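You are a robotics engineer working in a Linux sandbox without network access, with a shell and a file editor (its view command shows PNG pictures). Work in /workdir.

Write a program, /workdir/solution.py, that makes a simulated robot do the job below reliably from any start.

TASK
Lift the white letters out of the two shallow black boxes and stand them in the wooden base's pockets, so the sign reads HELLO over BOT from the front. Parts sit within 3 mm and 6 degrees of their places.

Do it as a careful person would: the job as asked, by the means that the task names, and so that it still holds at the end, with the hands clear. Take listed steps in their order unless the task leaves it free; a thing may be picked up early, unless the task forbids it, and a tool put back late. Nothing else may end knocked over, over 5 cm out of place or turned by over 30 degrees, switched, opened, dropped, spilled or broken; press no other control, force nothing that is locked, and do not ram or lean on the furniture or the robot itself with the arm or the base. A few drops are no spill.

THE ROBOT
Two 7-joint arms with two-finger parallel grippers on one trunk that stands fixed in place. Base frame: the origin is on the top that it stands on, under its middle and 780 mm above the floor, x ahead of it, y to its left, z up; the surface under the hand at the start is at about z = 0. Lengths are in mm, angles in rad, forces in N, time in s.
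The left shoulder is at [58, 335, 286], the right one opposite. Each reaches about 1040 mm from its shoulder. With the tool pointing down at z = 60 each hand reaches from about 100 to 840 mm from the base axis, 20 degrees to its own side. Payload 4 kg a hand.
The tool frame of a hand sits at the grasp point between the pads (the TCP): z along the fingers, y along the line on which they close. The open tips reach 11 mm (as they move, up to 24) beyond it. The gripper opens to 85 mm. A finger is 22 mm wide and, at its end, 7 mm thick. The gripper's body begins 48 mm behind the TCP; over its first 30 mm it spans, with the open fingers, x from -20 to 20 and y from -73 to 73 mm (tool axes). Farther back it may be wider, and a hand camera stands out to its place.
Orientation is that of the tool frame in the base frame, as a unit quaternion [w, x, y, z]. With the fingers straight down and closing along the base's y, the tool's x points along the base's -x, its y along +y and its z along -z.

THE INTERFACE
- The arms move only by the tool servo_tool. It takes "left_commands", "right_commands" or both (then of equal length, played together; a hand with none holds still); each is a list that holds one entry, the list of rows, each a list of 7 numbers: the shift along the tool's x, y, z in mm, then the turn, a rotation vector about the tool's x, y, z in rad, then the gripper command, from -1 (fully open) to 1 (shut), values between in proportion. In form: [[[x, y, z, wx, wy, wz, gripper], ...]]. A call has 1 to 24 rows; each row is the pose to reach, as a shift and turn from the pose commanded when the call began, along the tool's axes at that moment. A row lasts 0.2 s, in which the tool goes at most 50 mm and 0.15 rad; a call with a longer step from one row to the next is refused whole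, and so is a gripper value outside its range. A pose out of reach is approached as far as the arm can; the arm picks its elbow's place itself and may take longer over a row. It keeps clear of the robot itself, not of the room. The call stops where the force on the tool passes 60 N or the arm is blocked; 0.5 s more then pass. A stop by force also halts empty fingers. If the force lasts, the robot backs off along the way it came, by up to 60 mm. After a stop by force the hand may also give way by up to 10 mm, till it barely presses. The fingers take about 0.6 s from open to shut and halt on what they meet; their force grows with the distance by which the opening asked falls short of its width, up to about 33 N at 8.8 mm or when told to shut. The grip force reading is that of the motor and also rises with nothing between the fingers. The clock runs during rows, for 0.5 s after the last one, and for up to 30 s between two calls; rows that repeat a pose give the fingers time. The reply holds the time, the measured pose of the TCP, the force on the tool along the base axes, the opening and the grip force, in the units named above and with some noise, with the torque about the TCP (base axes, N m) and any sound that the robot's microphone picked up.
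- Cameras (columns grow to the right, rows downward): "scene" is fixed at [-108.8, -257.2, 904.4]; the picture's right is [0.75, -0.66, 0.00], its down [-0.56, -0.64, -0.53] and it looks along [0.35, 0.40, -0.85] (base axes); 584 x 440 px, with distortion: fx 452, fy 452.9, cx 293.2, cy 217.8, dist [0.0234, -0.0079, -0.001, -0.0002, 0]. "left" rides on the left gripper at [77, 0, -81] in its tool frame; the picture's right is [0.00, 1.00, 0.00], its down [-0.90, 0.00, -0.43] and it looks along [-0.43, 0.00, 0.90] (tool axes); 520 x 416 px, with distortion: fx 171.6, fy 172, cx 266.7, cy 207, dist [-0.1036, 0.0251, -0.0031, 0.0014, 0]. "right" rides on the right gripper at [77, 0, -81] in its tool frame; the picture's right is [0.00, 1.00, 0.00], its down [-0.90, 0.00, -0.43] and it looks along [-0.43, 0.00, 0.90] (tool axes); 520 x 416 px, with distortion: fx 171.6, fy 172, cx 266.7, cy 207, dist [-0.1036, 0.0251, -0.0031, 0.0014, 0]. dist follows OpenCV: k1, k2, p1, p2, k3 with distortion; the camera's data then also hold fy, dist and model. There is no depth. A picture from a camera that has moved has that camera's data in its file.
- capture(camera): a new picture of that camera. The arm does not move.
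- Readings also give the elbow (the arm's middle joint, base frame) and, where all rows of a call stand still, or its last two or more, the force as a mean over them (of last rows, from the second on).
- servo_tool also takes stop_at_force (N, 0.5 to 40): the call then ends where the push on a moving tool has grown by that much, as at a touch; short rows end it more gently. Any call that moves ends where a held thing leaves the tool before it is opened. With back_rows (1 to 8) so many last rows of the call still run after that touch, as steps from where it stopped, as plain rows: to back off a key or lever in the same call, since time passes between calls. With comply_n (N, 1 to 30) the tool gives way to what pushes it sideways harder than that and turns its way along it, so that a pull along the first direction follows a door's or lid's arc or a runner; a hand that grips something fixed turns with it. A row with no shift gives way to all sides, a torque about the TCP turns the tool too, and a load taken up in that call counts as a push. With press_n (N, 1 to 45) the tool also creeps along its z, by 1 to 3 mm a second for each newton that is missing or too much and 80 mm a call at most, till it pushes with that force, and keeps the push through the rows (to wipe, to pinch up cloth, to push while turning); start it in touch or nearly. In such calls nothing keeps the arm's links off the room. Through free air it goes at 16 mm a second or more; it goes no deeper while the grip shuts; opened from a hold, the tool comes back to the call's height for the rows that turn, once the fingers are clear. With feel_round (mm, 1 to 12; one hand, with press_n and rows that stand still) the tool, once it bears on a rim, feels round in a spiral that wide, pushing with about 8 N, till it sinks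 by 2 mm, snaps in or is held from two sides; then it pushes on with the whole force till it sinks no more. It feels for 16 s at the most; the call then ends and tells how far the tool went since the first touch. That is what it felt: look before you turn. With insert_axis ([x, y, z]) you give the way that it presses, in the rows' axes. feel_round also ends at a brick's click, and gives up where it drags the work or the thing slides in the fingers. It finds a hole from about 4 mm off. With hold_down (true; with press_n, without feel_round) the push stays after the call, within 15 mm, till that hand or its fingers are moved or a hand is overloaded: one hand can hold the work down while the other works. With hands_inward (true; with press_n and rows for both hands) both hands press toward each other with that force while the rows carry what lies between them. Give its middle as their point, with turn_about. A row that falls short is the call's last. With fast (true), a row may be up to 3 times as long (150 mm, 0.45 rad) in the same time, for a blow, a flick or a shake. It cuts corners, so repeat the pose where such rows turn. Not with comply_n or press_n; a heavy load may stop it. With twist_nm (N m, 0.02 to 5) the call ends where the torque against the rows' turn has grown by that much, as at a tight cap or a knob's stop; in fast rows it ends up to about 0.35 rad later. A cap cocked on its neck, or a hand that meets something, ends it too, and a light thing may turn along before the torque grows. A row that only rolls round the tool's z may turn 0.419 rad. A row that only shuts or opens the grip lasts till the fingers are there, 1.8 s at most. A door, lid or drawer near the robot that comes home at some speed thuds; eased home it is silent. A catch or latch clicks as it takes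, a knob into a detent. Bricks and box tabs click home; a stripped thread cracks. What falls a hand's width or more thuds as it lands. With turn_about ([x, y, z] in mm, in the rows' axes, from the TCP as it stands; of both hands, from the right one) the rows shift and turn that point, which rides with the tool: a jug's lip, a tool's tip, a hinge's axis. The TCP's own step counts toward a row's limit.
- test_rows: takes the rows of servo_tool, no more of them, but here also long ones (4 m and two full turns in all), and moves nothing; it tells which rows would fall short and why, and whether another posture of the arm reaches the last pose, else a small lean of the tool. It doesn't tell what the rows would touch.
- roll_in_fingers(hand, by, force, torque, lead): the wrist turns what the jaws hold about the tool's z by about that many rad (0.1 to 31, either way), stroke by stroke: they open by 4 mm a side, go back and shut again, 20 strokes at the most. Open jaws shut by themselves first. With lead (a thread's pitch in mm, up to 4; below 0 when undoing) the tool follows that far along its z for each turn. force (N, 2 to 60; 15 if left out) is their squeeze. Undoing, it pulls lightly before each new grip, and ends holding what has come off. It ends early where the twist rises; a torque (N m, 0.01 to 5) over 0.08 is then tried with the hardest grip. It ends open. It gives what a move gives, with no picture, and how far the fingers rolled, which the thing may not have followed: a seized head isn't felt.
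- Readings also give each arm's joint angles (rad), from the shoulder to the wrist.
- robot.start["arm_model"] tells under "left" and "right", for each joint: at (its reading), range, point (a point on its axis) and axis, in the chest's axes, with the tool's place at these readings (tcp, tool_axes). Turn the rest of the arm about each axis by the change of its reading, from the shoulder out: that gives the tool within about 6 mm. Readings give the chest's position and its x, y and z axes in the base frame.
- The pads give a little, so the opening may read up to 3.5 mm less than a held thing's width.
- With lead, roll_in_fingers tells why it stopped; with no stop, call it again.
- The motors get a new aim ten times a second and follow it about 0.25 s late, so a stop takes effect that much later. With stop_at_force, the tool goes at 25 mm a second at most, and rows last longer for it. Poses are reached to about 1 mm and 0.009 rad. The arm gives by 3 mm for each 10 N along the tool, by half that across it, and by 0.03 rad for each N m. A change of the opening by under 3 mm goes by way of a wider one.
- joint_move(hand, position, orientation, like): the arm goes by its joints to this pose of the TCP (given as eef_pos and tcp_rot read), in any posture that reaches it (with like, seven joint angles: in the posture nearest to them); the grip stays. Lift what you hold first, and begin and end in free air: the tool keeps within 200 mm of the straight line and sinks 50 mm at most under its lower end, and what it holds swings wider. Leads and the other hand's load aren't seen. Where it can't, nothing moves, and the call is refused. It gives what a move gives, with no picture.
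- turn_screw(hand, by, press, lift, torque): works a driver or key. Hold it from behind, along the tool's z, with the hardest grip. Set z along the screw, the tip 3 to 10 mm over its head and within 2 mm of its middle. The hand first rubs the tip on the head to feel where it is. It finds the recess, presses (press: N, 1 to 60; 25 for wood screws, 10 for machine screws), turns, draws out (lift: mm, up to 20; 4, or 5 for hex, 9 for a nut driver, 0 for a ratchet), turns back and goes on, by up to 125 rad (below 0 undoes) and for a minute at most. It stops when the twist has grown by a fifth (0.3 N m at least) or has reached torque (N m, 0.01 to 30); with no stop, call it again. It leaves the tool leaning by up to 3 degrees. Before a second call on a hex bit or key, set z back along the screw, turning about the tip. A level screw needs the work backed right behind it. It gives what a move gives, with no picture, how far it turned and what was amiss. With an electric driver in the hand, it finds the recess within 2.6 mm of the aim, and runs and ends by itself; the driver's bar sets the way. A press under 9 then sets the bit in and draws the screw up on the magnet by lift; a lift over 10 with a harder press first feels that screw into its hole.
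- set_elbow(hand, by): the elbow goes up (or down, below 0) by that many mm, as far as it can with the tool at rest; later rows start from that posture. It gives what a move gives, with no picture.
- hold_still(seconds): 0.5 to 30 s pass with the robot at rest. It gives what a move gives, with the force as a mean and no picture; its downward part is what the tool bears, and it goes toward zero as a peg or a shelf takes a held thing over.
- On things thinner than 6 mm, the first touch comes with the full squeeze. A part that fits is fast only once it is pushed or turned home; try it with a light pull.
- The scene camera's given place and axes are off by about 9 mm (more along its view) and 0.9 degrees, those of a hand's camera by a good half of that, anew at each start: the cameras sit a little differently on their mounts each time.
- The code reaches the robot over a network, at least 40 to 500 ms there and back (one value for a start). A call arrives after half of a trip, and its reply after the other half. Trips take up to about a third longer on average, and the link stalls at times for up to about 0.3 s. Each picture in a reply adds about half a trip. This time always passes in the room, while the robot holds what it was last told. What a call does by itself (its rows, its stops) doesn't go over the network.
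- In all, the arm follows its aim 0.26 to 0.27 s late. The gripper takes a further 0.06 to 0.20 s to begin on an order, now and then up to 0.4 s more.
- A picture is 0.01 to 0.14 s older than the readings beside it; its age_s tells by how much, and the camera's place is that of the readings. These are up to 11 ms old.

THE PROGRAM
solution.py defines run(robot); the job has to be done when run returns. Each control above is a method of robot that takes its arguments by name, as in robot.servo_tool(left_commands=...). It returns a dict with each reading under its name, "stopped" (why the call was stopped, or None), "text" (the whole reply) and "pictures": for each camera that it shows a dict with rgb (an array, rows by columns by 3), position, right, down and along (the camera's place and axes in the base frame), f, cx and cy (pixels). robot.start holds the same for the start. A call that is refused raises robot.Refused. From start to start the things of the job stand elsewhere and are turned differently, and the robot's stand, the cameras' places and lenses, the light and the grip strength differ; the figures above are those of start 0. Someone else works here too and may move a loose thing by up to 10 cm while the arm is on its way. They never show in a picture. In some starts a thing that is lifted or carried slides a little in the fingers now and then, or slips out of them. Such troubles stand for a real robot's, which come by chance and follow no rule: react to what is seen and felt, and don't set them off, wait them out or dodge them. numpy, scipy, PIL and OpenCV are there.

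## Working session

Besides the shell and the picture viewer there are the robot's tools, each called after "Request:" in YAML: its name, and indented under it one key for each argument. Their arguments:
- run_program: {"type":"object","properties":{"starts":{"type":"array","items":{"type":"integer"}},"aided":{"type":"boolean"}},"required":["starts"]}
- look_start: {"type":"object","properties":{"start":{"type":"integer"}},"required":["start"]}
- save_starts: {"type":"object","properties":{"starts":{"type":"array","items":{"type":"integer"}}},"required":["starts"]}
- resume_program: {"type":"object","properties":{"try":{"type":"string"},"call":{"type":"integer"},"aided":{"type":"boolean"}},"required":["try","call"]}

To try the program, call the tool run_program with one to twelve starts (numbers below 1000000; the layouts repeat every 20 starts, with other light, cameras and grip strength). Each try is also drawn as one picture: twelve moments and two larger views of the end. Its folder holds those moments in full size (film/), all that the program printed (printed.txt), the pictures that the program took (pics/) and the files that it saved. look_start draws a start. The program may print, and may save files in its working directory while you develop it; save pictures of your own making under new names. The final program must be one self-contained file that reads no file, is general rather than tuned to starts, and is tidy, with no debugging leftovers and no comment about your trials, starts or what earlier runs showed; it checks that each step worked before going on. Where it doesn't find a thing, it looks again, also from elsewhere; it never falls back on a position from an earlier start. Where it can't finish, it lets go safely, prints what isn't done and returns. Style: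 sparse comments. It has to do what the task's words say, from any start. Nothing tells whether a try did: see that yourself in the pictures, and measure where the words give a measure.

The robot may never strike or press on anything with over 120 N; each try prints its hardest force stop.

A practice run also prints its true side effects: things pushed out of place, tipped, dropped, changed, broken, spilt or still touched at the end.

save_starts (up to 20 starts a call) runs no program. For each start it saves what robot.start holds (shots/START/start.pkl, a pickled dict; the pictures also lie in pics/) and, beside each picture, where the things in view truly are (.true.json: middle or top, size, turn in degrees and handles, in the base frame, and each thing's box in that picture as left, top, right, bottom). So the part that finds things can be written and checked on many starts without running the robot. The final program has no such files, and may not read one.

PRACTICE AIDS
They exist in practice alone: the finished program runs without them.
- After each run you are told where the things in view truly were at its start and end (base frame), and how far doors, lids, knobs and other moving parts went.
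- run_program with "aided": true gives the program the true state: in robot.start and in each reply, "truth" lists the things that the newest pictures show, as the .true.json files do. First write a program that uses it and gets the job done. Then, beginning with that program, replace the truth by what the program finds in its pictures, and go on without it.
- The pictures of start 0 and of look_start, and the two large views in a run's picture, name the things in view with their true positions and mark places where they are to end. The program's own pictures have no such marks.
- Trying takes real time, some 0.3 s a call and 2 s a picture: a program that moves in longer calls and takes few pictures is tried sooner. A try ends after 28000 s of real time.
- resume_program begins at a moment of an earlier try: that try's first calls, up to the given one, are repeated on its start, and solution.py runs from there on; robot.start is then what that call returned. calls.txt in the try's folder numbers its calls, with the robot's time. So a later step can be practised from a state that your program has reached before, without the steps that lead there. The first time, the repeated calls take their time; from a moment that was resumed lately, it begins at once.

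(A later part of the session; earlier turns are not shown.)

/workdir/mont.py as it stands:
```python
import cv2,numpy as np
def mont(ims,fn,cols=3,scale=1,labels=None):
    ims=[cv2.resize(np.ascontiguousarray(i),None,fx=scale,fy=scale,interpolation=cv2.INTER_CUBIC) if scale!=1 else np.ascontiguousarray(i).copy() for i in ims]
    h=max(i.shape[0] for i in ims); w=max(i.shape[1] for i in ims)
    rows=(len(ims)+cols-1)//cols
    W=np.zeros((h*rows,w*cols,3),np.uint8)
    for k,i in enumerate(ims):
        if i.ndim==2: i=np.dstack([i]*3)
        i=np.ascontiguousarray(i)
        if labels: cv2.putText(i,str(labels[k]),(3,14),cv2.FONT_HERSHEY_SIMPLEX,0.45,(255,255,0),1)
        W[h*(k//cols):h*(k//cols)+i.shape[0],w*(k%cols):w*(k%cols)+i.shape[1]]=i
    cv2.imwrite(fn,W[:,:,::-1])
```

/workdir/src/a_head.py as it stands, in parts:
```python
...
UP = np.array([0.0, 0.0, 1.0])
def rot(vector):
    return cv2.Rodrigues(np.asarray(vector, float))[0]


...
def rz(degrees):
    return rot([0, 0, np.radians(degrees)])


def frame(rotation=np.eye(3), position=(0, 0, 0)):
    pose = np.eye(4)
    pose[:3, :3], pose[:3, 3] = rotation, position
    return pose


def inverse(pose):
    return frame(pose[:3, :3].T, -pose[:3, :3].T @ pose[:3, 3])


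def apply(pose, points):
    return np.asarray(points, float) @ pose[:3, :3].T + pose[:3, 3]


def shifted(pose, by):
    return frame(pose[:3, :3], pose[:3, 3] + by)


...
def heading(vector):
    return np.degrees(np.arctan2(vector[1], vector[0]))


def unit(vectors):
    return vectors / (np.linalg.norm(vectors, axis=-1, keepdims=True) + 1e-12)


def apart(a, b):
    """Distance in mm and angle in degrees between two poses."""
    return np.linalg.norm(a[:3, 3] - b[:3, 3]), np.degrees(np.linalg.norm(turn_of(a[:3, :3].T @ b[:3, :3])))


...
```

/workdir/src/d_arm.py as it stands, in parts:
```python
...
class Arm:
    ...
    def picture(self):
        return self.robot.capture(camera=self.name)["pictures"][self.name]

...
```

View /workdir/v/a.png

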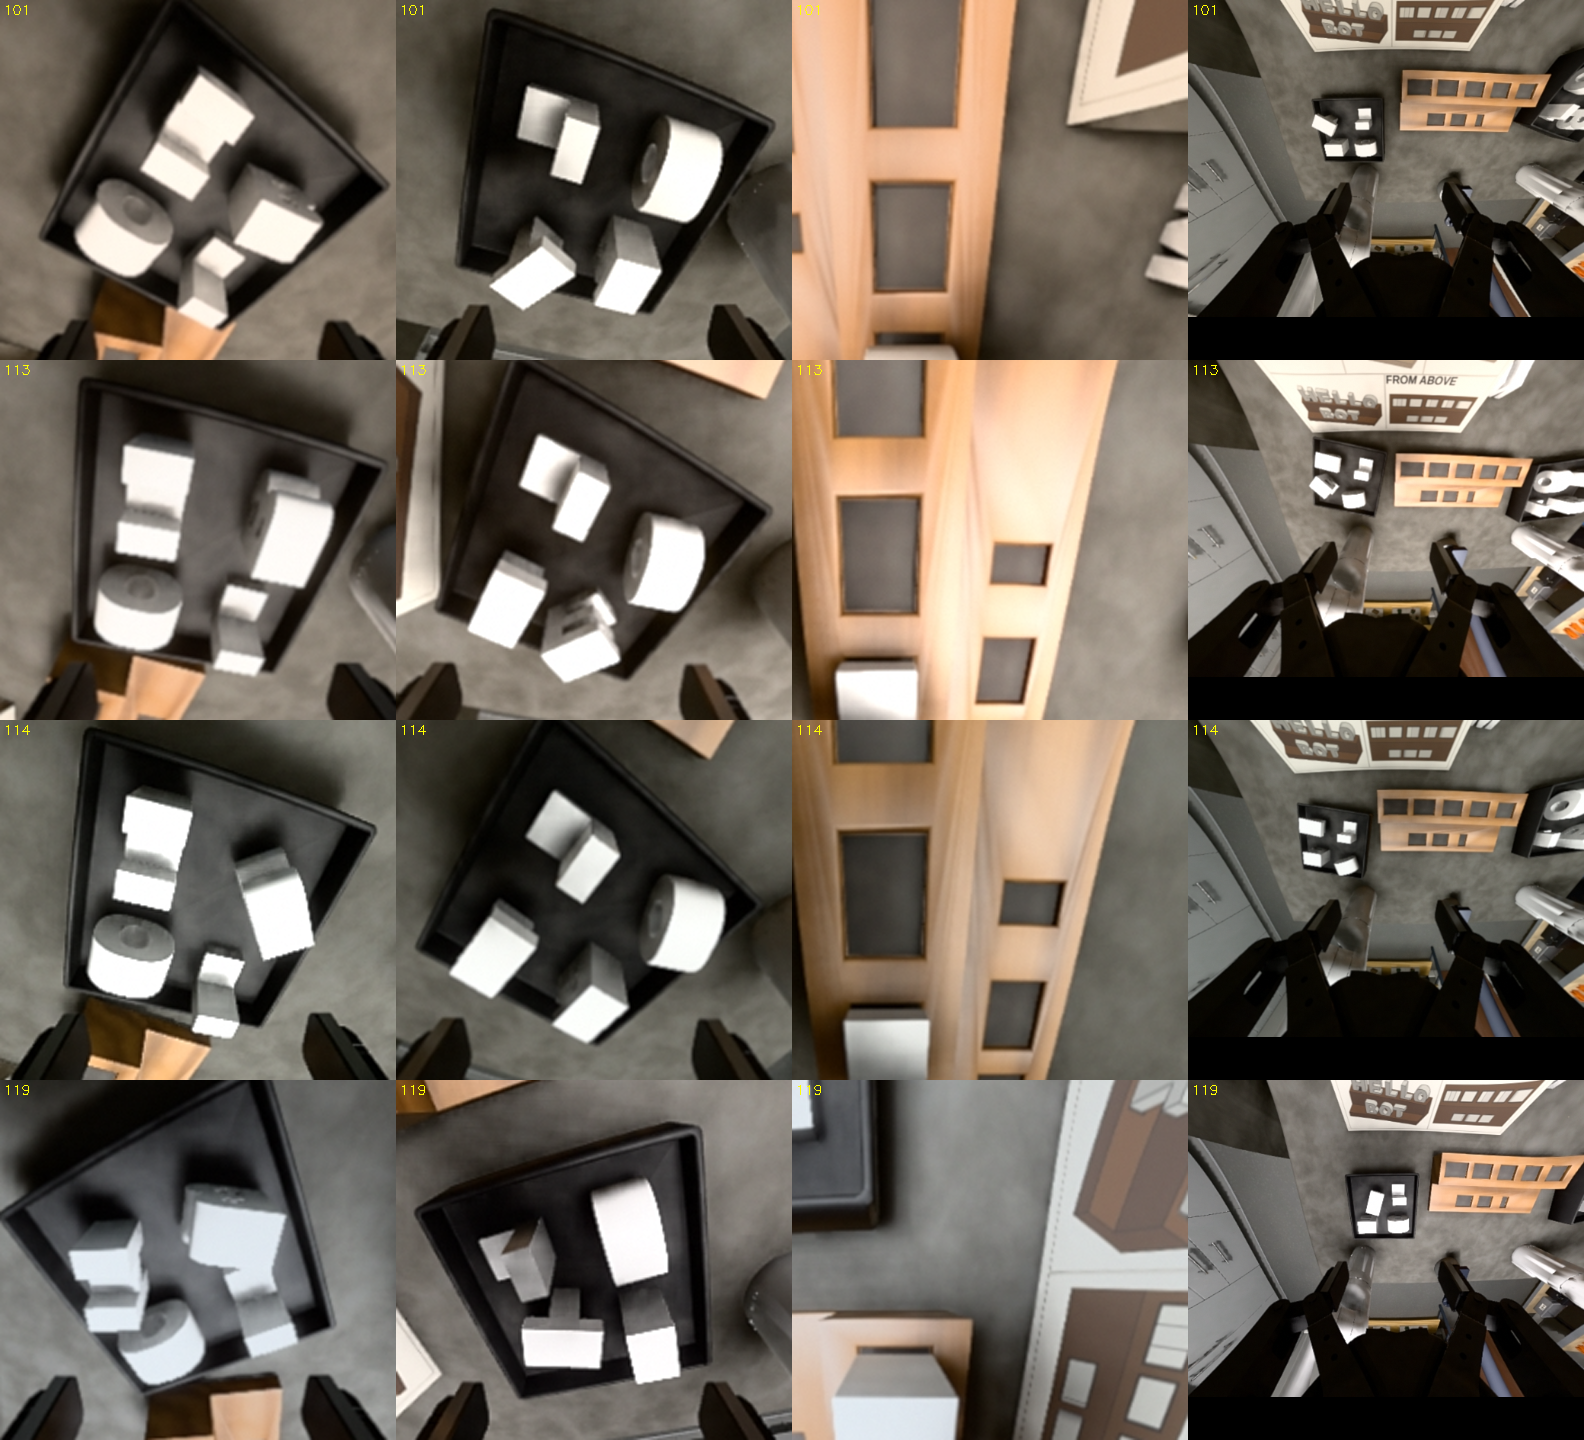

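```bash
cd /workdir && cat > src/b_models.py <<'E'


# ---------------------------------------------------------------- shapes

THICK, HIGH = 34.0, 60.0
BOX_FLOOR, BOX_RIM = 36.0, 66.0
POCKET_DEPTH = 8.0


def arc(x, z, half_x, half_z, first, last, count, power=2.0):
    angles = np.radians(np.linspace(first, last, count))
    return [(x + half_x * np.sign(c) * abs(c) ** (2 / power), z + half_z * np.sign(s) * abs(s) ** (2 / power))
            for c, s in zip(np.cos(angles), np.sin(angles))]


# Outer rings run counterclockwise, holes clockwise.
OUTLINES = {
    "H": [[(-28.3, -30), (-10.5, -30), (-10.5, -5), (10.5, -5), (10.5, -30), (28.3, -30), (28.3, 30), (10.5, 30),
           (10.5, 9), (-10.5, 9), (-10.5, 30), (-28.3, 30)]],
    "E": [[(-25, -30), (25, -30), (25, -17.2), (-6.5, -17.2), (-6.5, -5.8), (21, -5.8), (21, 6.8), (-6.5, 6.8),
           (-6.5, 17.8), (24.2, 17.8), (24.2, 30), (-25, 30)]],
    "L": [[(-23.4, -30), (23.4, -30), (23.4, -16), (-5.3, -16), (-5.3, 30), (-23.4, 30)]],
    "O": [arc(0, 0, 30.5, 30.3, 7.5, 352.5, 24, 2.3), arc(0, 0, 11.5, 16.5, 345, 15, 12, 2.4)],
    "B": [[(-27.3, -30), *arc(8, -13.5, 19.3, 16.5, -90, 60, 7, 2.3), *arc(7, 15.5, 17, 14.5, -45, 90, 6, 2.3),
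           (-27.3, 30)],
          [(-9, 8), (-9, 19), *arc(0.5, 13.5, 6, 5.5, 90, -90, 5)],
          [(-9, -18), (-9, -5), *arc(2, -11.5, 7.5, 6.5, 90, -90, 5)]],
    "T": [[(-9.5, -30), (9.5, -30), (9.5, 15.5), (28, 15.5), (28, 30), (-28, 30), (-28, 15.5), (-9.5, 15.5)]],
}

# Letter, middle of the pocket's mouth in the base's frame, and the pocket's width.
POCKETS = [("H", (-137, 40.5, 78), 58), ("E", (-68.5, 40.5, 78), 51.5), ("L", (0, 40.5, 78), 48.5),
           ("L", (68.5, 40.5, 78), 48.5), ("O", (137, 40.5, 78), 46),
           ("B", (-69.5, -42.7, 24), 53), ("O", (0, -42.7, 24), 47), ("T", (68.5, -42.7, 24), 22.5)]


def outside(excess):
    """Signed distance to a block, from how far a point exceeds each of its half sizes."""
    return np.linalg.norm(np.maximum(excess, 0), axis=-1) + np.minimum(excess.max(axis=-1), 0)


def block(points, low, high):
    return outside(np.maximum(np.subtract(low, points), points - np.asarray(high)))


class Shape:
    """Sample points along a body's edges, each with the normals of the two faces that meet there."""
    tone = None

    def __init__(self, edges, spacing):
        samples = []
        for start, end, first, second, sharp in edges:
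            way = np.subtract(end, start)
            count = max(1, round(np.linalg.norm(way) / spacing))
            samples += [np.r_[start + way * (i + 0.5) / count, way / count, first, second, sharp]
                        for i in range(count)]
        self.points, self.spans, self.first, self.second, sharp = np.split(np.array(samples), [3, 6, 9, 12], axis=1)
        self.sharp = sharp[:, 0] > 0
        self.radius = np.linalg.norm(self.points, axis=1).max()

    def hides(self, points, eye, steps=np.arange(2, 100, 4.5)):
        rays = points[:, None] + unit(eye - points)[:, None] * steps[:, None]
        return self.contains(rays).any(axis=1)

    def contains(self, points):
        return self.distance(points) < -0.3

    def facing(self, eye):
        """Indices of the samples that show as an edge from this point of the body's frame."""
        sight = unit(eye - self.points)
        first, second = (sight * self.first).sum(axis=1), (sight * self.second).sum(axis=1)
        front, back = np.maximum(first, second), np.minimum(first, second)
        shown = np.flatnonzero((front > 0) & ((back <= 0) | self.sharp & (back > 0.12)))
        lifted = self.points[shown] + 0.4 * (self.first[shown] + self.second[shown])
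        return shown[~self.hides(lifted, eye)]


def rectangle(x0, x1, y0, y1, z, outward=1, sharp=False):
    corners = np.array([(x0, y0, z), (x1, y0, z), (x1, y1, z), (x0, y1, z)], float)
    return [(a, b, UP, outward * unit(np.cross(b - a, UP)), sharp) for a, b in zip(corners, np.roll(corners, -1, 0))]


class LetterShape(Shape):
    CELL, EXTENT = 0.5, 70

    def __init__(self, rings):
        edges, depth = [], np.array([0, THICK / 2, 0])
        for ring in rings:
            corners = np.insert(np.array(ring, float), 1, 0, axis=1)
            following = np.roll(corners, -1, axis=0)
            normals = unit(np.cross(depth, following - corners))
            for a, b, normal, before in zip(corners, following, normals, np.roll(normals, 1, axis=0)):
                edges += [(a + side, b + side, normal, unit(side), True) for side in (depth, -depth)]
                edges.append((a - depth, a + depth, normal, before, normal @ before < 0.6))
        super().__init__(edges, 3.5)
        self.corners = np.array([(x, y, z) for x, z in rings[0] for y in (-THICK / 2, THICK / 2)])
        solid = np.zeros((round(2 * self.EXTENT / self.CELL) + 1,) * 2, np.uint8)
        cv2.fillPoly(solid, [np.int32(np.round((np.array(ring) + self.EXTENT) / self.CELL)) for ring in rings], 1)
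        inner, outer = (cv2.distanceTransform(mask, cv2.DIST_L2, 5) for mask in (solid, 1 - solid))
        self.field = (outer - np.maximum(inner - 1, 0)) * self.CELL
        self.weight_point = np.insert(np.argwhere(solid).mean(axis=0)[::-1] * self.CELL - self.EXTENT, 1, 0)

    def profile(self, points):
        cells = ((points[..., ::2].clip(-self.EXTENT, self.EXTENT) + self.EXTENT) / self.CELL + 0.5).astype(int)
        return self.field[cells[..., 1], cells[..., 0]]

    def contains(self, points):
        return (np.abs(points[..., 1]) < THICK / 2) & (self.profile(points) < -0.3)

    def distance(self, points):
        return outside(np.stack([self.profile(points), np.abs(points[..., 1]) - THICK / 2], axis=-1))


class BaseShape(Shape):
    tone = np.array([0.0, 1.0])

    def __init__(self):
        edges = rectangle(-180, 180, 5, 77, 78, sharp=True)
        edges += [edge for edge in rectangle(-180, 180, -77, 5, 24, sharp=True) if edge[3][1] < 0.5]
        for _, (x, y, z), width in POCKETS:
            edges += rectangle(x - width / 2, x + width / 2, y - 18, y + 18, z, outward=-1)
        super().__init__(edges, 5)

    def distance(self, points):
        return np.minimum(block(points, (-180, 5, -50), (180, 77, 78)), block(points, (-180, -77, -50), (180, 77, 24)))


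class BoxShape(Shape):
    tone = np.array([-1.0, 0.0])

    def __init__(self):
        super().__init__(rectangle(-94, 94, -94, 94, BOX_RIM), 5)

    def distance(self, points):
        return np.maximum(block(points, (-95, -95, -50), (95, 95, BOX_RIM)),
                          -block(points, (-85, -85, BOX_FLOOR), (85, 85, 500)))


LETTERS = {kind: LetterShape(rings) for kind, rings in OUTLINES.items()}
BASE, BOX = BaseShape(), BoxShape()


class Thing:
    def __init__(self, shape, pose, kind=None):
        self.shape, self.pose, self.kind = shape, pose, kind
        self.score = self.match = 0.0

    @property
    def place(self):
        return self.pose[:3, 3]

    def distance(self, points):
        return self.shape.distance(apply(inverse(self.pose), points))
E
cat > src/c_vision.py <<'E'


# ---------------------------------------------------------------- pictures

FOCAL, CENTRE, SIZE = 215.0, np.array([325.0, 265.0]), (650, 400)
DIRECTIONS = 8
CAMERA_IN_TOOL = np.array([77.0, 0.0, -81.0])

# How far a fit may shift (mm) and turn (degrees) a thing, along and about x, y and z.
FIXED_HEIGHT = (15, 15, 0.01, 0.01, 0.01, 10)
RESTING = (10, 10, 1.0, 0.6, 0.6, 10)
FREE = (10, 10, 10, 10, 10, 10)
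IN_FINGERS = (8, 0.7, 12, 1.0, 8, 1.0)


def sample(image, spots):
    flat = np.float32(spots).reshape(-1, spots.shape[-2], 2)
    return cv2.remap(image, flat, None, cv2.INTER_LINEAR).reshape(spots.shape[:-1] + image.shape[2:])


class View:
    """A hand camera's picture, undistorted, with its gradients of brightness and of wood colour."""

    def __init__(self, arm, picture):
        self.arm, self.tool, self.opening = arm, arm.pose, arm.width
        u, _, v = np.linalg.svd(np.array([picture["right"], picture["down"], picture["along"]], float).T)
        self.nominal = frame(u @ v, picture["position"])
        lens = np.array([[picture["f"], 0, picture["cx"]], [0, picture["fy"], picture["cy"]], [0, 0, 1]])
        pinhole = np.array([[FOCAL, 0, CENTRE[0]], [0, FOCAL, CENTRE[1]], [0, 0, 1]])
        maps = cv2.initUndistortRectifyMap(lens, np.array(picture["dist"]), None, pinhole, SIZE, cv2.CV_32FC1)
        rgb = cv2.remap(np.float32(picture["rgb"]), *maps, cv2.INTER_CUBIC, borderMode=cv2.BORDER_REPLICATE)
        rgb = cv2.GaussianBlur(rgb, (0, 0), 0.8).clip(0)
        self.grey = rgb.mean(axis=2)
        cast = np.median((rgb[:260, :, 0] + 5) / (rgb[:260, :, 2] + 5)).clip(0.8, 1.25)
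        self.wood = rgb[..., 0] - cast * rgb[..., 2]
        self.white = rgb.min(axis=2) / np.percentile(rgb.min(axis=2), 99.7)
        self.gradient = np.dstack([cv2.Scharr(channel, cv2.CV_32F, dx, 1 - dx) / 32
                                   for channel in (self.grey, np.float32(0.7) * self.wood) for dx in (1, 0)])
        self._gaps = None

    @property
    def pose(self):
        return self.nominal @ frame(rot(self.arm.mount[3:]), self.arm.mount[:3])

    def project(self, points):
        local = apply(inverse(self.pose), points)
        return FOCAL * local[..., :2] / np.maximum(local[..., 2:], 1) + CENTRE

    def slopes(self, points):
        """Derivative of the pixel by the point, [n, 2, 3]."""
        pose = self.pose
        local = apply(inverse(pose), points)
        depth = np.maximum(local[:, 2], 1)[:, None, None]
        return FOCAL / depth * (pose[:3, :2].T - local[:, :2, None] / depth * pose[:3, 2])

    def shows(self, points):
        """Which points lie in the picture and not behind the hand."""
        pixels = self.project(points)
        shown = np.all((pixels > 8) & (pixels < np.subtract(SIZE, 8)), axis=-1)
        shown &= (points - self.pose[:3, 3]) @ self.pose[:3, 2] > 20
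        eye = apply(inverse(self.tool), self.pose[:3, 3])
        rays = apply(inverse(self.tool), points) - eye
        for plane in (12, -12):
            passing = eye + rays * np.minimum((eye[0] - plane) / np.maximum(-rays[..., :1], 1e-3), 1)
            beside = np.abs(passing[..., 1]) > self.opening / 2 + 1.5
            shown &= ~((passing[..., 0] < 13) & (passing[..., 2] < 27) & (beside | (passing[..., 2] < -38)))
        return shown

    @property
    def gaps(self):
        """For each direction, every pixel's distance to the nearest edge of that direction."""
        if self._gaps is None:
            g = self.gradient
            g = np.where((np.hypot(g[..., 0], g[..., 1]) > np.hypot(g[..., 2], g[..., 3]))[..., None],
                         g[..., :2], g[..., 2:])
            scaled = np.int16(g * (4000 / (self.grey + 40))[..., None])
            edges = cv2.Canny(scaled[..., 0].copy(), scaled[..., 1].copy(), 70, 130, L2gradient=True) > 0
            angle = np.arctan2(g[..., 1], g[..., 0])
            self._gaps = np.array([
                cv2.distanceTransform(np.uint8(~edges | (np.abs(np.sin(angle - k * np.pi / DIRECTIONS)) > 0.37)),
                                      cv2.DIST_L2, 5) for k in range(DIRECTIONS)]).clip(0, 50)
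        return self._gaps


def expected_edges(shape, pose, view, others=()):
    """The shape's edge samples in this view: points, pixels, unit normals, pixel slopes and lengths in pixels."""
    eye = view.pose[:3, 3]
    index = shape.facing(apply(inverse(pose), eye))
    points = apply(pose, shape.points[index])
    shown = view.shows(points)
    for other in others:
        near = np.flatnonzero(shown & (np.linalg.norm(points - other.place, axis=1) < other.shape.radius + 90))
        if len(near):
            into = inverse(other.pose)
            shown[near] = ~other.shape.hides(apply(into, points[near]), apply(into, eye))
    index, points = index[shown], points[shown]
    slopes = view.slopes(points)
    spans = np.einsum("nij,nj->ni", slopes, shape.spans[index] @ pose[:3, :3].T)
    normals = unit(spans[:, ::-1] * [1, -1])
    outward = np.einsum("nij,nj->ni", slopes, shape.second[index] @ pose[:3, :3].T)
    normals *= np.where((normals * outward).sum(axis=1) < 0, -1, 1)[:, None]
    return points, view.project(points), normals, slopes, np.linalg.norm(spans, axis=1)


def matched_edges(thing, view, reach, others):
    """Per edge sample: point, pixel shift per mm, offset of the edge found, its clarity (0 to 1) and length."""
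    points, pixels, normals, slopes, lengths = expected_edges(thing.shape, thing.pose, view, others)
    if not len(points):
        return points, points, lengths, lengths, lengths
    steps = np.arange(-reach - 1, reach + 1.01, 0.5)
    spots = pixels[:, None] + normals[:, None] * steps[:, None]
    gradient = sample(view.gradient, spots).reshape(*spots.shape[:2], 2, 2)
    across = np.einsum("nsci,ni->nsc", gradient, normals)
    along = np.einsum("nsci,ni->nsc", gradient, normals[:, ::-1] * [1, -1])
    if thing.shape.tone is None:
        across, along = np.linalg.norm(across, axis=2), np.linalg.norm(along, axis=2)
    else:
        across, along = -across @ thing.shape.tone, np.abs(along @ thing.shape.tone)
    strength = np.maximum(across - 1.2 * along, 0) / (sample(view.grey, spots) + 40)
    before, middle, after = across[:, :-2], across[:, 1:-1], across[:, 2:]
    clarity = ((middle >= before) & (middle > after)) * (strength ** 2 / (strength ** 2 + 0.02 ** 2))[:, 1:-1]
    offsets = steps[1:-1] + 0.25 * (before - after) / np.minimum(before - 2 * middle + after, -1e-6)
    best = np.arange(len(points)), np.argmax(clarity * (1 + np.sqrt(strength[:, 1:-1]))
                                             / (1 + (steps[1:-1] / reach) ** 2), axis=1)
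    return points, np.einsum("ni,nij->nj", normals, slopes), offsets[best].clip(-99, 99), clarity[best], lengths


def robust_solve(rows, offsets, weights, tolerance, spread, so_far):
    step = np.zeros(len(spread))
    for _ in range(4):
        trust = weights / (1 + ((offsets - rows @ step) / tolerance) ** 2)
        step = np.linalg.solve(rows.T @ (rows * trust[:, None]) + np.diag(spread ** -2.0),
                               rows.T @ (trust * offsets) - so_far / spread ** 2)
    return step


def in_radians(spread):
    return np.r_[spread[:3], np.radians(spread[3:])]


def nudged(pose, twist, axes=np.eye(3)):
    return frame(rot(axes @ twist[3:]) @ pose[:3, :3], pose[:3, 3] + axes @ twist[:3])


def rate(thing, views, others=()):
    """Sets the thing's match (the share of its edges that show) and score (edge length found less missing)."""
    found = total = 0.0
    for view in views:
        _, _, offsets, clarity, lengths = matched_edges(thing, view, 2, others)
        found += (lengths * clarity / (1 + (offsets / 1.2) ** 4)).sum()
        total += lengths.sum()
    thing.seen, thing.match, thing.score = total, found / (total + 1), found - 0.45 * total
    return thing


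def refine(thing, views, spread, others=(), reaches=(4, 3, 2, 2), axes=np.eye(3)):
    """A copy of the thing, moved so that its edges lie on those in the views."""
    thing, so_far = Thing(thing.shape, thing.pose, thing.kind), np.zeros(6)
    for reach in reaches:
        points, shifts, offsets, clarity, lengths = map(
            np.concatenate, zip(*[matched_edges(thing, view, reach, others) for view in views]))
        rows = np.c_[shifts @ axes, np.cross(points - thing.place, shifts) @ axes]
        step = robust_solve(rows, offsets, clarity * lengths / 4, reach / 3, in_radians(spread), so_far)
        thing.pose, so_far = nudged(thing.pose, step, axes), so_far + step
    return rate(thing, views, others)


def calibrate(base, views):
    """Fits the base's pose together with how each hand camera sits on its mount."""
    arms = list(dict.fromkeys(view.arm for view in views))
    spread = np.concatenate([in_radians(FIXED_HEIGHT)] + [in_radians((5, 5, 5, 0.6, 0.6, 0.6))] * len(arms))
    for reach in (14, 12, 9, 6, 4, 3, 2, 2):
        parts = []
        for view in views:
            points, shifts, offsets, clarity, lengths = matched_edges(base, view, reach, ())
            axes, eye, first = view.pose[:3, :3], view.pose[:3, 3], 6 + 6 * arms.index(view.arm)
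            rows = np.zeros((len(points), len(spread)))
            rows[:, :6] = np.c_[shifts, np.cross(points - base.place, shifts)]
            rows[:, first:first + 6] = -np.c_[shifts @ axes, np.cross(points - eye, shifts) @ axes]
            parts.append((rows, offsets, clarity * lengths / 4))
        step = robust_solve(*map(np.concatenate, zip(*parts)), reach / 3, spread,
                            np.concatenate([np.zeros(6)] + [arm.mount for arm in arms]))
        base.pose = nudged(base.pose, step[:6])
        for arm, change in zip(arms, step[6:].reshape(-1, 6)):
            arm.mount = arm.mount + change
    return rate(base, views)


def grid(radius, step, height=0.0):
    across = np.arange(-(radius // step), radius // step + 1) * step
    up = np.arange(-(height // step), height // step + 1) * step
    shifts = np.array(list(itertools.product(across, across, up)), float)
    return shifts[np.hypot(shifts[:, 0], shifts[:, 1]) <= radius]


def sweep(shape, poses, shifts, views, blur, keep):
    """Tries every pose at every shift; gives the best few that differ from each other."""
    scores = np.zeros((len(poses), len(shifts)))
    for view in views:
        nearness = (1 / (1 + (view.gaps / np.float32(blur)) ** 2) - np.float32(0.45)).ravel()
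        for row, pose in zip(scores, poses):
            _, pixels, normals, slopes, lengths = (part[::2] for part in expected_edges(shape, pose, view))
            spots = np.int32(np.float32(slopes) @ np.float32(shifts.T) + np.float32(pixels[..., None] + 0.5))
            direction = np.int32(np.round(np.arctan2(normals[:, 1], normals[:, 0]) * DIRECTIONS / np.pi)) % DIRECTIONS
            row += np.float32(lengths) @ nearness[(direction[:, None] * SIZE[1] + spots[:, 1].clip(0, SIZE[1] - 1))
                                                  * SIZE[0] + spots[:, 0].clip(0, SIZE[0] - 1)]
    best = []
    for i in np.argsort(-scores.max(axis=1))[:12 * keep]:
        pose = shifted(poses[i], shifts[scores[i].argmax()])
        if len(best) < keep and all(np.any(np.greater(apart(pose, other), (8, 17))) for other in best):
            best.append(pose)
    return best
E
sed -i '/^CAMERA_IN_TOOL/d' src/d_arm.py
cat > lib.py <<'E'
import pickle,time,glob
import numpy as np
exec(''.join(open('/workdir/src/'+f).read() for f in ('a_head.py','b_models.py','c_vision.py','d_arm.py')))
from mont import mont
np.set_printoptions(precision=2,suppress=True,linewidth=200)
RUNS=['005_start7']+['007_start%d'%s for s in (101,113,114,119,110,117)]
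class FA:
    def __init__(s,n): s.name=n; s.mount=np.zeros(6)
def load(run): 
    L=pickle.load(open('/workdir/runs/%s/log.pkl'%run,'rb')); arms={h:FA(h) for h in('left','right')}
    return L,arms
def mkview(l,arms):
    a=arms[l['hand']]; a.pose=l['pose']; a.width=l['width']; return View(a,l['pic'])
def tletters(l): return [Thing(LETTERS[t['name'][-1].upper()],frame(rz(t['yaw']),t['centre']),t['name'][-1].upper()) for t in l['truth'] if t['size'][1]==34 and t['name'][-1] in 'helobt']
def tbase(L):
    b=[t for l in L[:8] for t in l['truth'] if t['name']=='stepped sign base'][0]
    return Thing(BASE,frame(rz(b['yaw']),[*b['centre'][:2],0]))
def draw(view,things,others=(),z=2,crop=None):
    im=cv2.resize(np.uint8((view.grey/255)**.7*255),None,fx=z,fy=z,interpolation=cv2.INTER_CUBIC); im=np.dstack([im]*3)
    for t in things:
        o=[x for x in others if x is not t and np.linalg.norm(x.place-t.place)>12]
        _,px,n,_,_=expected_edges(t.shape,t.pose,view,o); _,_,off,cl,_=matched_edges(t,view,2,o)
        for p,e,c in zip(px,off,cl):
            cv2.circle(im,tuple(np.int32(((p+.5)*z-.5)*8)),6,(0,255,0) if c>.5 and abs(e)<1 else (255,0,0),-1,cv2.LINE_AA,3)
    if crop is not None:
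        c=np.int32(view.project(crop[0])*z); r=crop[1]*z; im=cv2.copyMakeBorder(im,r,r,r,r,cv2.BORDER_CONSTANT); c=c.clip(0,[650*z,400*z]); im=im[c[1]:c[1]+2*r,c[0]:c[0]+2*r]
    return im
E
cat > t1.py <<'E'
from lib import *
M={}
for run in RUNS:
    L,arms=load(run); V=[mkview(l,arms) for l in L if l['tag'] in('high','base')]
    b=tbase(L); t0=b.pose.copy(); b.pose=nudged(b.pose,np.array([4,-5,0,0,0,.02])); t=time.time()
    calibrate(b,V); print(run,b.place-t0[:3,3],round(heading(b.pose[:3,0]),2),round(b.match,2),round(time.time()-t,1))
    for a in arms.values(): print('   ',a.mount[:3],np.degrees(a.mount[3:]))
    print('   ',np.array([np.median(np.abs((m:=matched_edges(b,v,2,()))[2][m[3]>.5])) for v in V]))
    M[run]=({h:a.mount for h,a in arms.items()},b.pose)
pickle.dump(M,open('mounts.pkl','wb'))
mont([draw(v,[b],z=1) for v in V[:6]],'v/a.png',cols=2)
E
python3 t1.py
```

```text
005_start7 [-0.06  0.66 -0.  ] -90.06 0.65 0.5
    [ 0.78 -0.   -5.38] [-0.11 -0.2  -0.34]
    [  2.46   4.57 -22.07] [ 0.33  0.2  -0.19]
    [0.54 0.38 0.58 0.52 0.33 0.41 0.48 0.27]
007_start101 [-0.32  0.4   0.  ] -90.19 0.58 0.5
    [-4.45 -0.96 -1.44] [-0.54 -0.21  0.19]
    [-4.99 -5.46  3.29] [-0.14 -0.3  -0.24]
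    [0.67 0.8  0.57 0.59 0.37 0.56 0.52 0.36]
007_start113 [-0.11  0.92  0.  ] -90.31 0.51 0.5
    [6.8  1.92 1.84] [ 0.2   0.16 -0.04]
    [-7.41  1.82  7.93] [-0.24 -0.08  0.12]
    [0.89 0.56 0.6  0.52 0.41 0.65 0.58 0.5 ]
007_start114 [ 0.39  0.65 -0.  ] -90.13 0.62 0.5
    [4.59 4.51 2.89] [ 0.52 -0.45 -0.02]
    [-0.98  4.6  -1.97] [-0.08 -0.02  0.21]
    [0.54 0.53 0.73 0.44 0.33 0.48 0.36 0.29]
007_start119 [-0.37 -0.07 -0.  ] -90.16 0.59 0.4
    [-3.54  0.61 -3.39] [-0.25  0.54  0.07]
    [-0.59  3.4   1.37] [-0.16  0.33  0.32]
    [0.48 0.65 0.33 0.39 0.36 0.37 0.41 0.34]
007_start110 [-0.44  1.13  0.  ] -90.13 0.55 0.4
    [-0.08 -0.03 -3.12] [ 0.24  0.03 -0.26]
    [-0.27 -1.71 -2.06] [ 0.29 -0.29  0.09]
    [0.31 0.65 0.49 0.54 0.47 0.44 0.43 0.37]
007_start117 [-0.71  0.79  0.  ] -90.01 0.57 0.5
    [-3.22  0.49 -3.01] [-0.18  0.17  0.54]
    [-4.58  2.91 11.31] [ 0.03 -0.04 -0.72]
    [0.9  0.67 0.53 0.52 0.41 0.62 0.6  0.42]
```

```bash
cd /workdir && cat > t2.py <<'E'
from lib import *
import sys
M=pickle.load(open('mounts.pkl','rb'))
# edge ids for base
R=[[-180,180,5,77,78],[-180,180,-77,5,24]]+[[x-w/2,x+w/2,y-18,y+18,z] for _,(x,y,z),w in POCKETS]
R=np.array(R,float)
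def build():
    edges=[];ids=[]
    for k,r in enumerate(R):
        for e,ed in enumerate(rectangle(*r,outward=1 if k<2 else -1,sharp=k<2)):
            if k==1 and e==2: continue
            edges.append(ed); n=max(1,round(np.linalg.norm(ed[1]-ed[0])/5)); ids+=[(k,[2,1,3,0][e])]*n
    Shape.__init__(BASE,edges,5); return np.array(ids)
D=[]
for run in RUNS:
    L,arms=load(run); V=[mkview(l,arms) for l in L if l['tag'] in('high','base','box')]
    for h in arms: arms[h].mount=M[run][0][h]*.5; arms[h].bias=0
    D.append((run,arms,V,Thing(BASE,M[run][1])))
NG=40+4; N=NG+len(D)*17
for it,reach in enumerate((8,6,4,3,3,2,2,2,2)):
    ids=build(); rows_=[];off_=[];w_=[];tag=[]
    for j,(run,arms,V,b) in enumerate(D):
        for v in V:
            pts,sh,off,cl,ln=matched_edges(b,v,reach,())
            if not len(pts): continue
            loc=apply(inverse(b.pose),pts); idx=np.argmin(np.linalg.norm(loc[:,None]-BASE.points[None],axis=2),1); k,e=ids[idx].T
            rows=np.zeros((len(pts),N)); shl=sh@b.pose[:3,:3]; r=np.arange(len(pts))
            rows[r,k*4+e]=shl[r,e//2]; rows[r,40+np.where(k<2,k,np.where(k<7,2,3))]=shl[:,2]
            o=NG+j*17; rows[:,o:o+2]=sh[:,:2]; rows[:,o+2]=np.cross(pts-b.place,sh)[:,2]
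            o+=3+7*(v.arm.name=='right'); ax,eye=v.pose[:3,:3],v.pose[:3,3]
            rows[:,o:o+6]=-np.c_[sh@ax,np.cross(pts-eye,sh)@ax]; rows[:,o+6]=1
            rows_.append(rows); off_.append(off-v.arm.bias); w_.append(cl*ln/4); tag.append(np.c_[k,e])
    g=np.r_[np.full(40,2. if it>1 else .01),.001,np.full(3,2. if it>1 else .01)]
    sp=np.r_[g,np.tile(np.r_[10,10,.1,np.tile(np.r_[in_radians((5,5,5,.6,.6,.6)),.3],2)],len(D))]
    sf=np.concatenate([np.zeros(NG)]+[np.r_[0,0,0,d[1]['left'].mount,d[1]['left'].bias,d[1]['right'].mount,d[1]['right'].bias] for d in D])
    off=np.concatenate(off_);w=np.concatenate(w_)
    s=robust_solve(np.vstack(rows_),off,w,reach/4,sp,sf)
    R[:,:4]+=s[:40].reshape(10,4); R[:,4]+=s[40:44][[0,1,2,2,2,2,2,3,3,3]]
    for j,(run,arms,V,b) in enumerate(D):
        o=NG+j*17; b.pose=nudged(b.pose,np.r_[s[o:o+2],0,0,0,s[o+2]])
        for i,h in enumerate(('left','right')): arms[h].mount=arms[h].mount+s[o+3+7*i:][:6]; arms[h].bias+=s[o+9+7*i]
    print(reach,np.median(np.abs(off[w>.5])))
print(R); print((R[:,0]+R[:,1])/2,R[:,1]-R[:,0],(R[:,2]+R[:,3])/2,R[:,3]-R[:,2],sep='\n')
for run,arms,V,b in D:
    print(run,b.place,round(heading(b.pose[:3,0]),2),*[(a.mount[:3],np.degrees(a.mount[3:]),round(a.bias,2)) for a in arms.values()])
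tag=np.vstack(tag)
for k in range(10): print(k,[ (int((m:=(tag[:,0]==k)&(tag[:,1]==e)&(w>.5)).sum()),round(float(np.median(np.abs(off[m]))),2) if m.any() else 0) for e in range(4)])
E
python3 t2.py
```

```text
8 1.4048753674707835
6 0.42587449517655096
4 0.40006729874016733
3 0.3150406388849191
3 0.31199444525910064
2 0.3064274637869555
2 0.2980780011149269
2 0.2972610242382668
2 0.29565204752635227
[[-181.05  181.44    5.06   77.59   78.  ]
 [-181.1   180.78  -77.6     5.     22.98]
 [-166.98 -108.89   23.66   58.92   76.78]
 [ -94.23  -43.7    23.64   58.54   76.78]
 [ -23.71   23.77   23.66   58.47   76.78]
 [  44.97   93.08   23.7    58.5    76.78]
 [ 114.15  161.97   23.55   58.65   76.78]
 [ -96.22  -44.66  -61.82  -26.45   21.87]
 [ -22.78   22.87  -61.74  -26.11   21.87]
 [  58.11   80.01  -61.28  -25.92   21.87]]
[   0.19   -0.16 -137.93  -68.96    0.03   69.03  138.06  -70.44    0.05   69.06]
[362.5  361.89  58.09  50.53  47.49  48.12  47.82  51.56  45.65  21.89]
[ 41.32 -36.3   41.29  41.09  41.06  41.1   41.1  -44.14 -43.93 -43.6 ]
[72.53 82.6  35.27 34.9  34.8  34.8  35.1  35.37 35.63 35.36]
005_start7 [314.79 130.67  -0.  ] -90.01 (array([ 0.4 ,  0.33, -6.6 ]), array([-0.09, -0.13, -0.36]), np.float64(0.02)) (array([  2.14,   4.72, -23.55]), array([ 0.29,  0.29, -0.17]), np.float64(0.25))
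007_start101 [314.45  30.41   0.  ] -90.06 (array([-4.73, -0.84, -3.04]), array([-0.63, -0.13,  0.09]), np.float64(0.24)) (array([-5.23, -4.28,  2.06]), array([ 0.04, -0.18, -0.42]), np.float64(0.44))
007_start113 [264.57  30.87   0.  ] -90.07 (array([ 6.68,  2.12, -0.29]), array([ 0.05,  0.26, -0.18]), np.float64(0.58)) (array([-7.52,  2.31,  6.86]), array([-0.22,  0.02, -0.11]), np.float64(0.28))
007_start114 [315.15  80.69  -0.  ] -90.07 (array([4.21, 4.58, 1.51]), array([ 0.44, -0.34, -0.06]), np.float64(0.14)) (array([-1.05,  4.66, -3.21]), array([-0.13,  0.03,  0.23]), np.float64(0.2))
007_start119 [314.37 -70.12  -0.  ] -90.02 (array([-3.42,  0.71, -4.35]), array([-0.34,  0.53, -0.07]), np.float64(0.1)) (array([-0.66,  4.1 ,  0.51]), array([-0.04,  0.41,  0.18]), np.float64(0.12))
007_start110 [214.27 -69.03   0.  ] -90.04 (array([-0.25,  0.3 , -4.05]), array([ 0.26,  0.11, -0.31]), np.float64(0.05)) (array([-0.42, -1.19, -3.57]), array([ 0.34, -0.28,  0.07]), np.float64(0.32))
007_start117 [313.97  80.74   0.  ] -90.02 (array([-3.41,  1.1 , -4.43]), array([-0.16,  0.21,  0.57]), np.float64(0.32)) (array([-4.72,  3.11, 10.19]), array([-0.01, -0.01, -0.66]), np.float64(0.33))
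0 [(629, 0.49), (560, 0.42), (796, 0.52), (3740, 0.31)]
1 [(899, 0.3), (699, 0.23), (3800, 0.35), (0, 0)]
2 [(105, 0.18), (297, 0.27), (263, 0.19), (68, 0.37)]
3 [(94, 0.28), (271, 0.27), (333, 0.15), (45, 0.44)]
4 [(120, 0.28), (117, 0.35), (313, 0.21), (30, 0.43)]
5 [(276, 0.23), (81, 0.44), (323, 0.2), (41, 0.39)]
6 [(308, 0.25), (104, 0.35), (223, 0.22), (64, 0.21)]
7 [(46, 0.2), (242, 0.21), (0, 0), (343, 0.24)]
8 [(92, 0.2), (95, 0.14), (0, 0), (284, 0.18)]
9 [(293, 0.17), (40, 0.28), (0, 0), (100, 0.29)]
```

```bash
cd /workdir && python3 - <<'E'
s=open('src/b_models.py').read()
a=s.index('POCKETS = ['); b=s.index('def outside')
s=s[:a]+'''POCKETS = [("H", (-137.6, 41, 78), 58), ("E", (-68.8, 41, 78), 50.7), ("L", (0, 41, 78), 47.8),
           ("L", (68.8, 41, 78), 47.8), ("O", (137.6, 41, 78), 47.8),
           ("B", (-70.2, -43.6, 24), 51.6), ("O", (0, -43.6, 24), 45.8), ("T", (68.8, -43.6, 24), 22)]


'''+s[b:]
s=s.replace("rectangle(-180, 180, 5, 77, 78, sharp=True)","rectangle(-181, 181, 5, 77.4, 78, sharp=True)").replace("rectangle(-180, 180, -77, 5, 24, sharp=True)","rectangle(-180.6, 180.6, -77.4, 5, 23.3, sharp=True)")
s=s.replace("y - 18, y + 18, z, outward=-1)","y - 17.6, y + 17.6, z - 1.4, outward=-1)")
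open('src/b_models.py','w').write(s)
s=open('src/c_vision.py').read()
s=s.replace("(5, 5, 5, 0.6, 0.6, 0.6)","(5, 5, 10, 0.6, 0.6, 0.6)")
open('src/c_vision.py','w').write(s)
E
python3 t1.py | grep start; cat > t3.py <<'E'
from lib import *
M=pickle.load(open('mounts.pkl','rb'))
ims=[]
for run in RUNS:
    L,arms=load(run)
    for h in arms: arms[h].mount=M[run][0][h]
    out=[]
    for h in ('right','left'):
        ls=[l for l in L if l['tag']=='box' and l['hand']==h]; V=[mkview(l,arms) for l in ls]
        T=[t for t in tletters(ls[-1]) if np.linalg.norm(t.place[:2]-V[0].tool[:2,3])<170]
        F=[]
        for t in T:
            f=refine(t,V,RESTING,[o for o in T if o is not t]); F.append(f)
            out.append('%s %s %.1f m%.2f'%(t.kind,np.round(apply(inverse(t.pose),f.place),1),(heading(f.pose[:3,0])-heading(t.pose[:3,0])+180)%360-180,f.match))
        if run in RUNS[1:3]: ims+=[draw(v,F,F,z=3,crop=(np.mean([t.place for t in T],0),90)) for v in V]
    print(run[-3:],' | '.join(out))
mont(ims[:9],'v/a.png',cols=3)
E
python3 t3.py
```

```text
005_start7 [-0.1   0.64 -0.  ] -90.02 0.7 0.4
007_start101 [-0.39  0.36  0.  ] -90.25 0.65 0.5
007_start113 [-0.28  0.84 -0.  ] -90.24 0.58 0.5
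007_start114 [0.29 0.58 0.  ] -90.18 0.68 0.4
007_start119 [-0.48 -0.15 -0.  ] -90.13 0.64 0.4
007_start110 [-0.57  0.94  0.  ] -90.15 0.6 0.4
007_start117 [-0.88  0.76  0.  ] -90.03 0.64 0.4
rt7 H [0.2 0.1 0.2] 0.2 m0.73 | L [-0.   0.   0.1] 0.3 m0.71 | B [-0.5 -0.4 -0.3] -0.4 m0.69 | O [0.4 0.1 0.3] 0.3 m0.85 | E [0.6 0.1 0.4] -0.2 m0.68 | L [0.3 0.5 0.3] -0.0 m0.76 | O [-1.   0.6  0.6] 0.0 m0.81 | T [-0.8  0.8  0.3] 0.3 m0.86
101 H [-0.4 -0.4 -0.4] -0.8 m0.68 | L [-0.1 -0.5 -0.3] -0.7 m0.74 | B [-0.4 -0.3 -0.6] -0.8 m0.66 | O [-0.1 -0.4  0.1] -0.6 m0.83 | E [ 0.9  0.5 -0. ] 0.4 m0.72 | L [-0.4  0.9  0. ] 0.3 m0.77 | O [-1.2 -0.6  0.2] 0.3 m0.80 | T [ 0.4 -0.5 -0.1] 0.0 m0.87
113 H [-0.6 -0.5 -0.3] -0.3 m0.74 | L [-0.7 -0.5 -0.3] -0.0 m0.70 | B [-1.2 -0.1 -0.2] 0.1 m0.69 | O [0.1 0.9 0.2] -0.2 m0.78 | E [-0.7 -0.1  0.1] -0.0 m0.74 | L [-0.5  0.9  0.5] -0.2 m0.71 | O [-0.9  0.5  0.8] -0.3 m0.72 | T [-0.5 -0.5  0.1] -0.0 m0.84
114 H [-0.5 -0.  -0. ] 0.2 m0.79 | L [-0.6 -0.3  0.3] 0.2 m0.76 | B [-0.6  0.3 -0.1] 0.3 m0.77 | O [0.2 0.8 0.4] 0.1 m0.89 | E [ 0.4 -0.3  0.6] -0.7 m0.71 | L [0.2 0.3 0.4] -0.6 m0.77 | O [-0.4  0.5  0.5] -0.5 m0.78 | T [-0.3  0.4  0.5] -0.5 m0.84
119 H [-0.1  0.3 -0.1] 0.6 m0.71 | L [-0.3 -0.1  0.2] -0.1 m0.73 | B [-0.1 -0.4 -0. ] 0.1 m0.57 | O [-0.6 -0.4  0.3] -0.1 m0.73 | E [-0.8  0.4  0.3] -0.1 m0.75 | L [-0.  -0.6 -0.1] -0.2 m0.81 | O [ 0.2 -0.3  0.5] -0.5 m0.77 | T [-0.2  0.8 -0. ] -0.4 m0.85
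110 H [-0.7 -0.9  0.4] -0.1 m0.73 | L [ 0.2 -0.3  0.4] 0.9 m0.71 | B [-0.7  0.5  0.3] 0.0 m0.63 | O [-0.5  0.8  0.7] -0.0 m0.73 | E [-0.9 -0.3  0.2] 0.8 m0.71 | L [-0.9  1.1  0.4] 0.2 m0.76 | O [-1.7 -0.5  0.5] -0.4 m0.79 | T [-1.1 -1.1  0.3] -0.2 m0.84
117 H [-0.1  1.3 -0. ] -0.6 m0.69 | L [ 0.  -0.1 -0.1] 0.6 m0.69 | B [-1.2 -0.4 -0.6] -0.3 m0.71 | O [-0.7  0.6  0.3] -0.2 m0.76 | E [ 0.8 -0.8  0.5] -0.3 m0.77 | L [-0.7  1.3  0.6] 0.1 m0.75 | O [-1.   0.   0.7] 0.3 m0.81 | T [-0.8 -0.3  0.3] 0.0 m0.86
```

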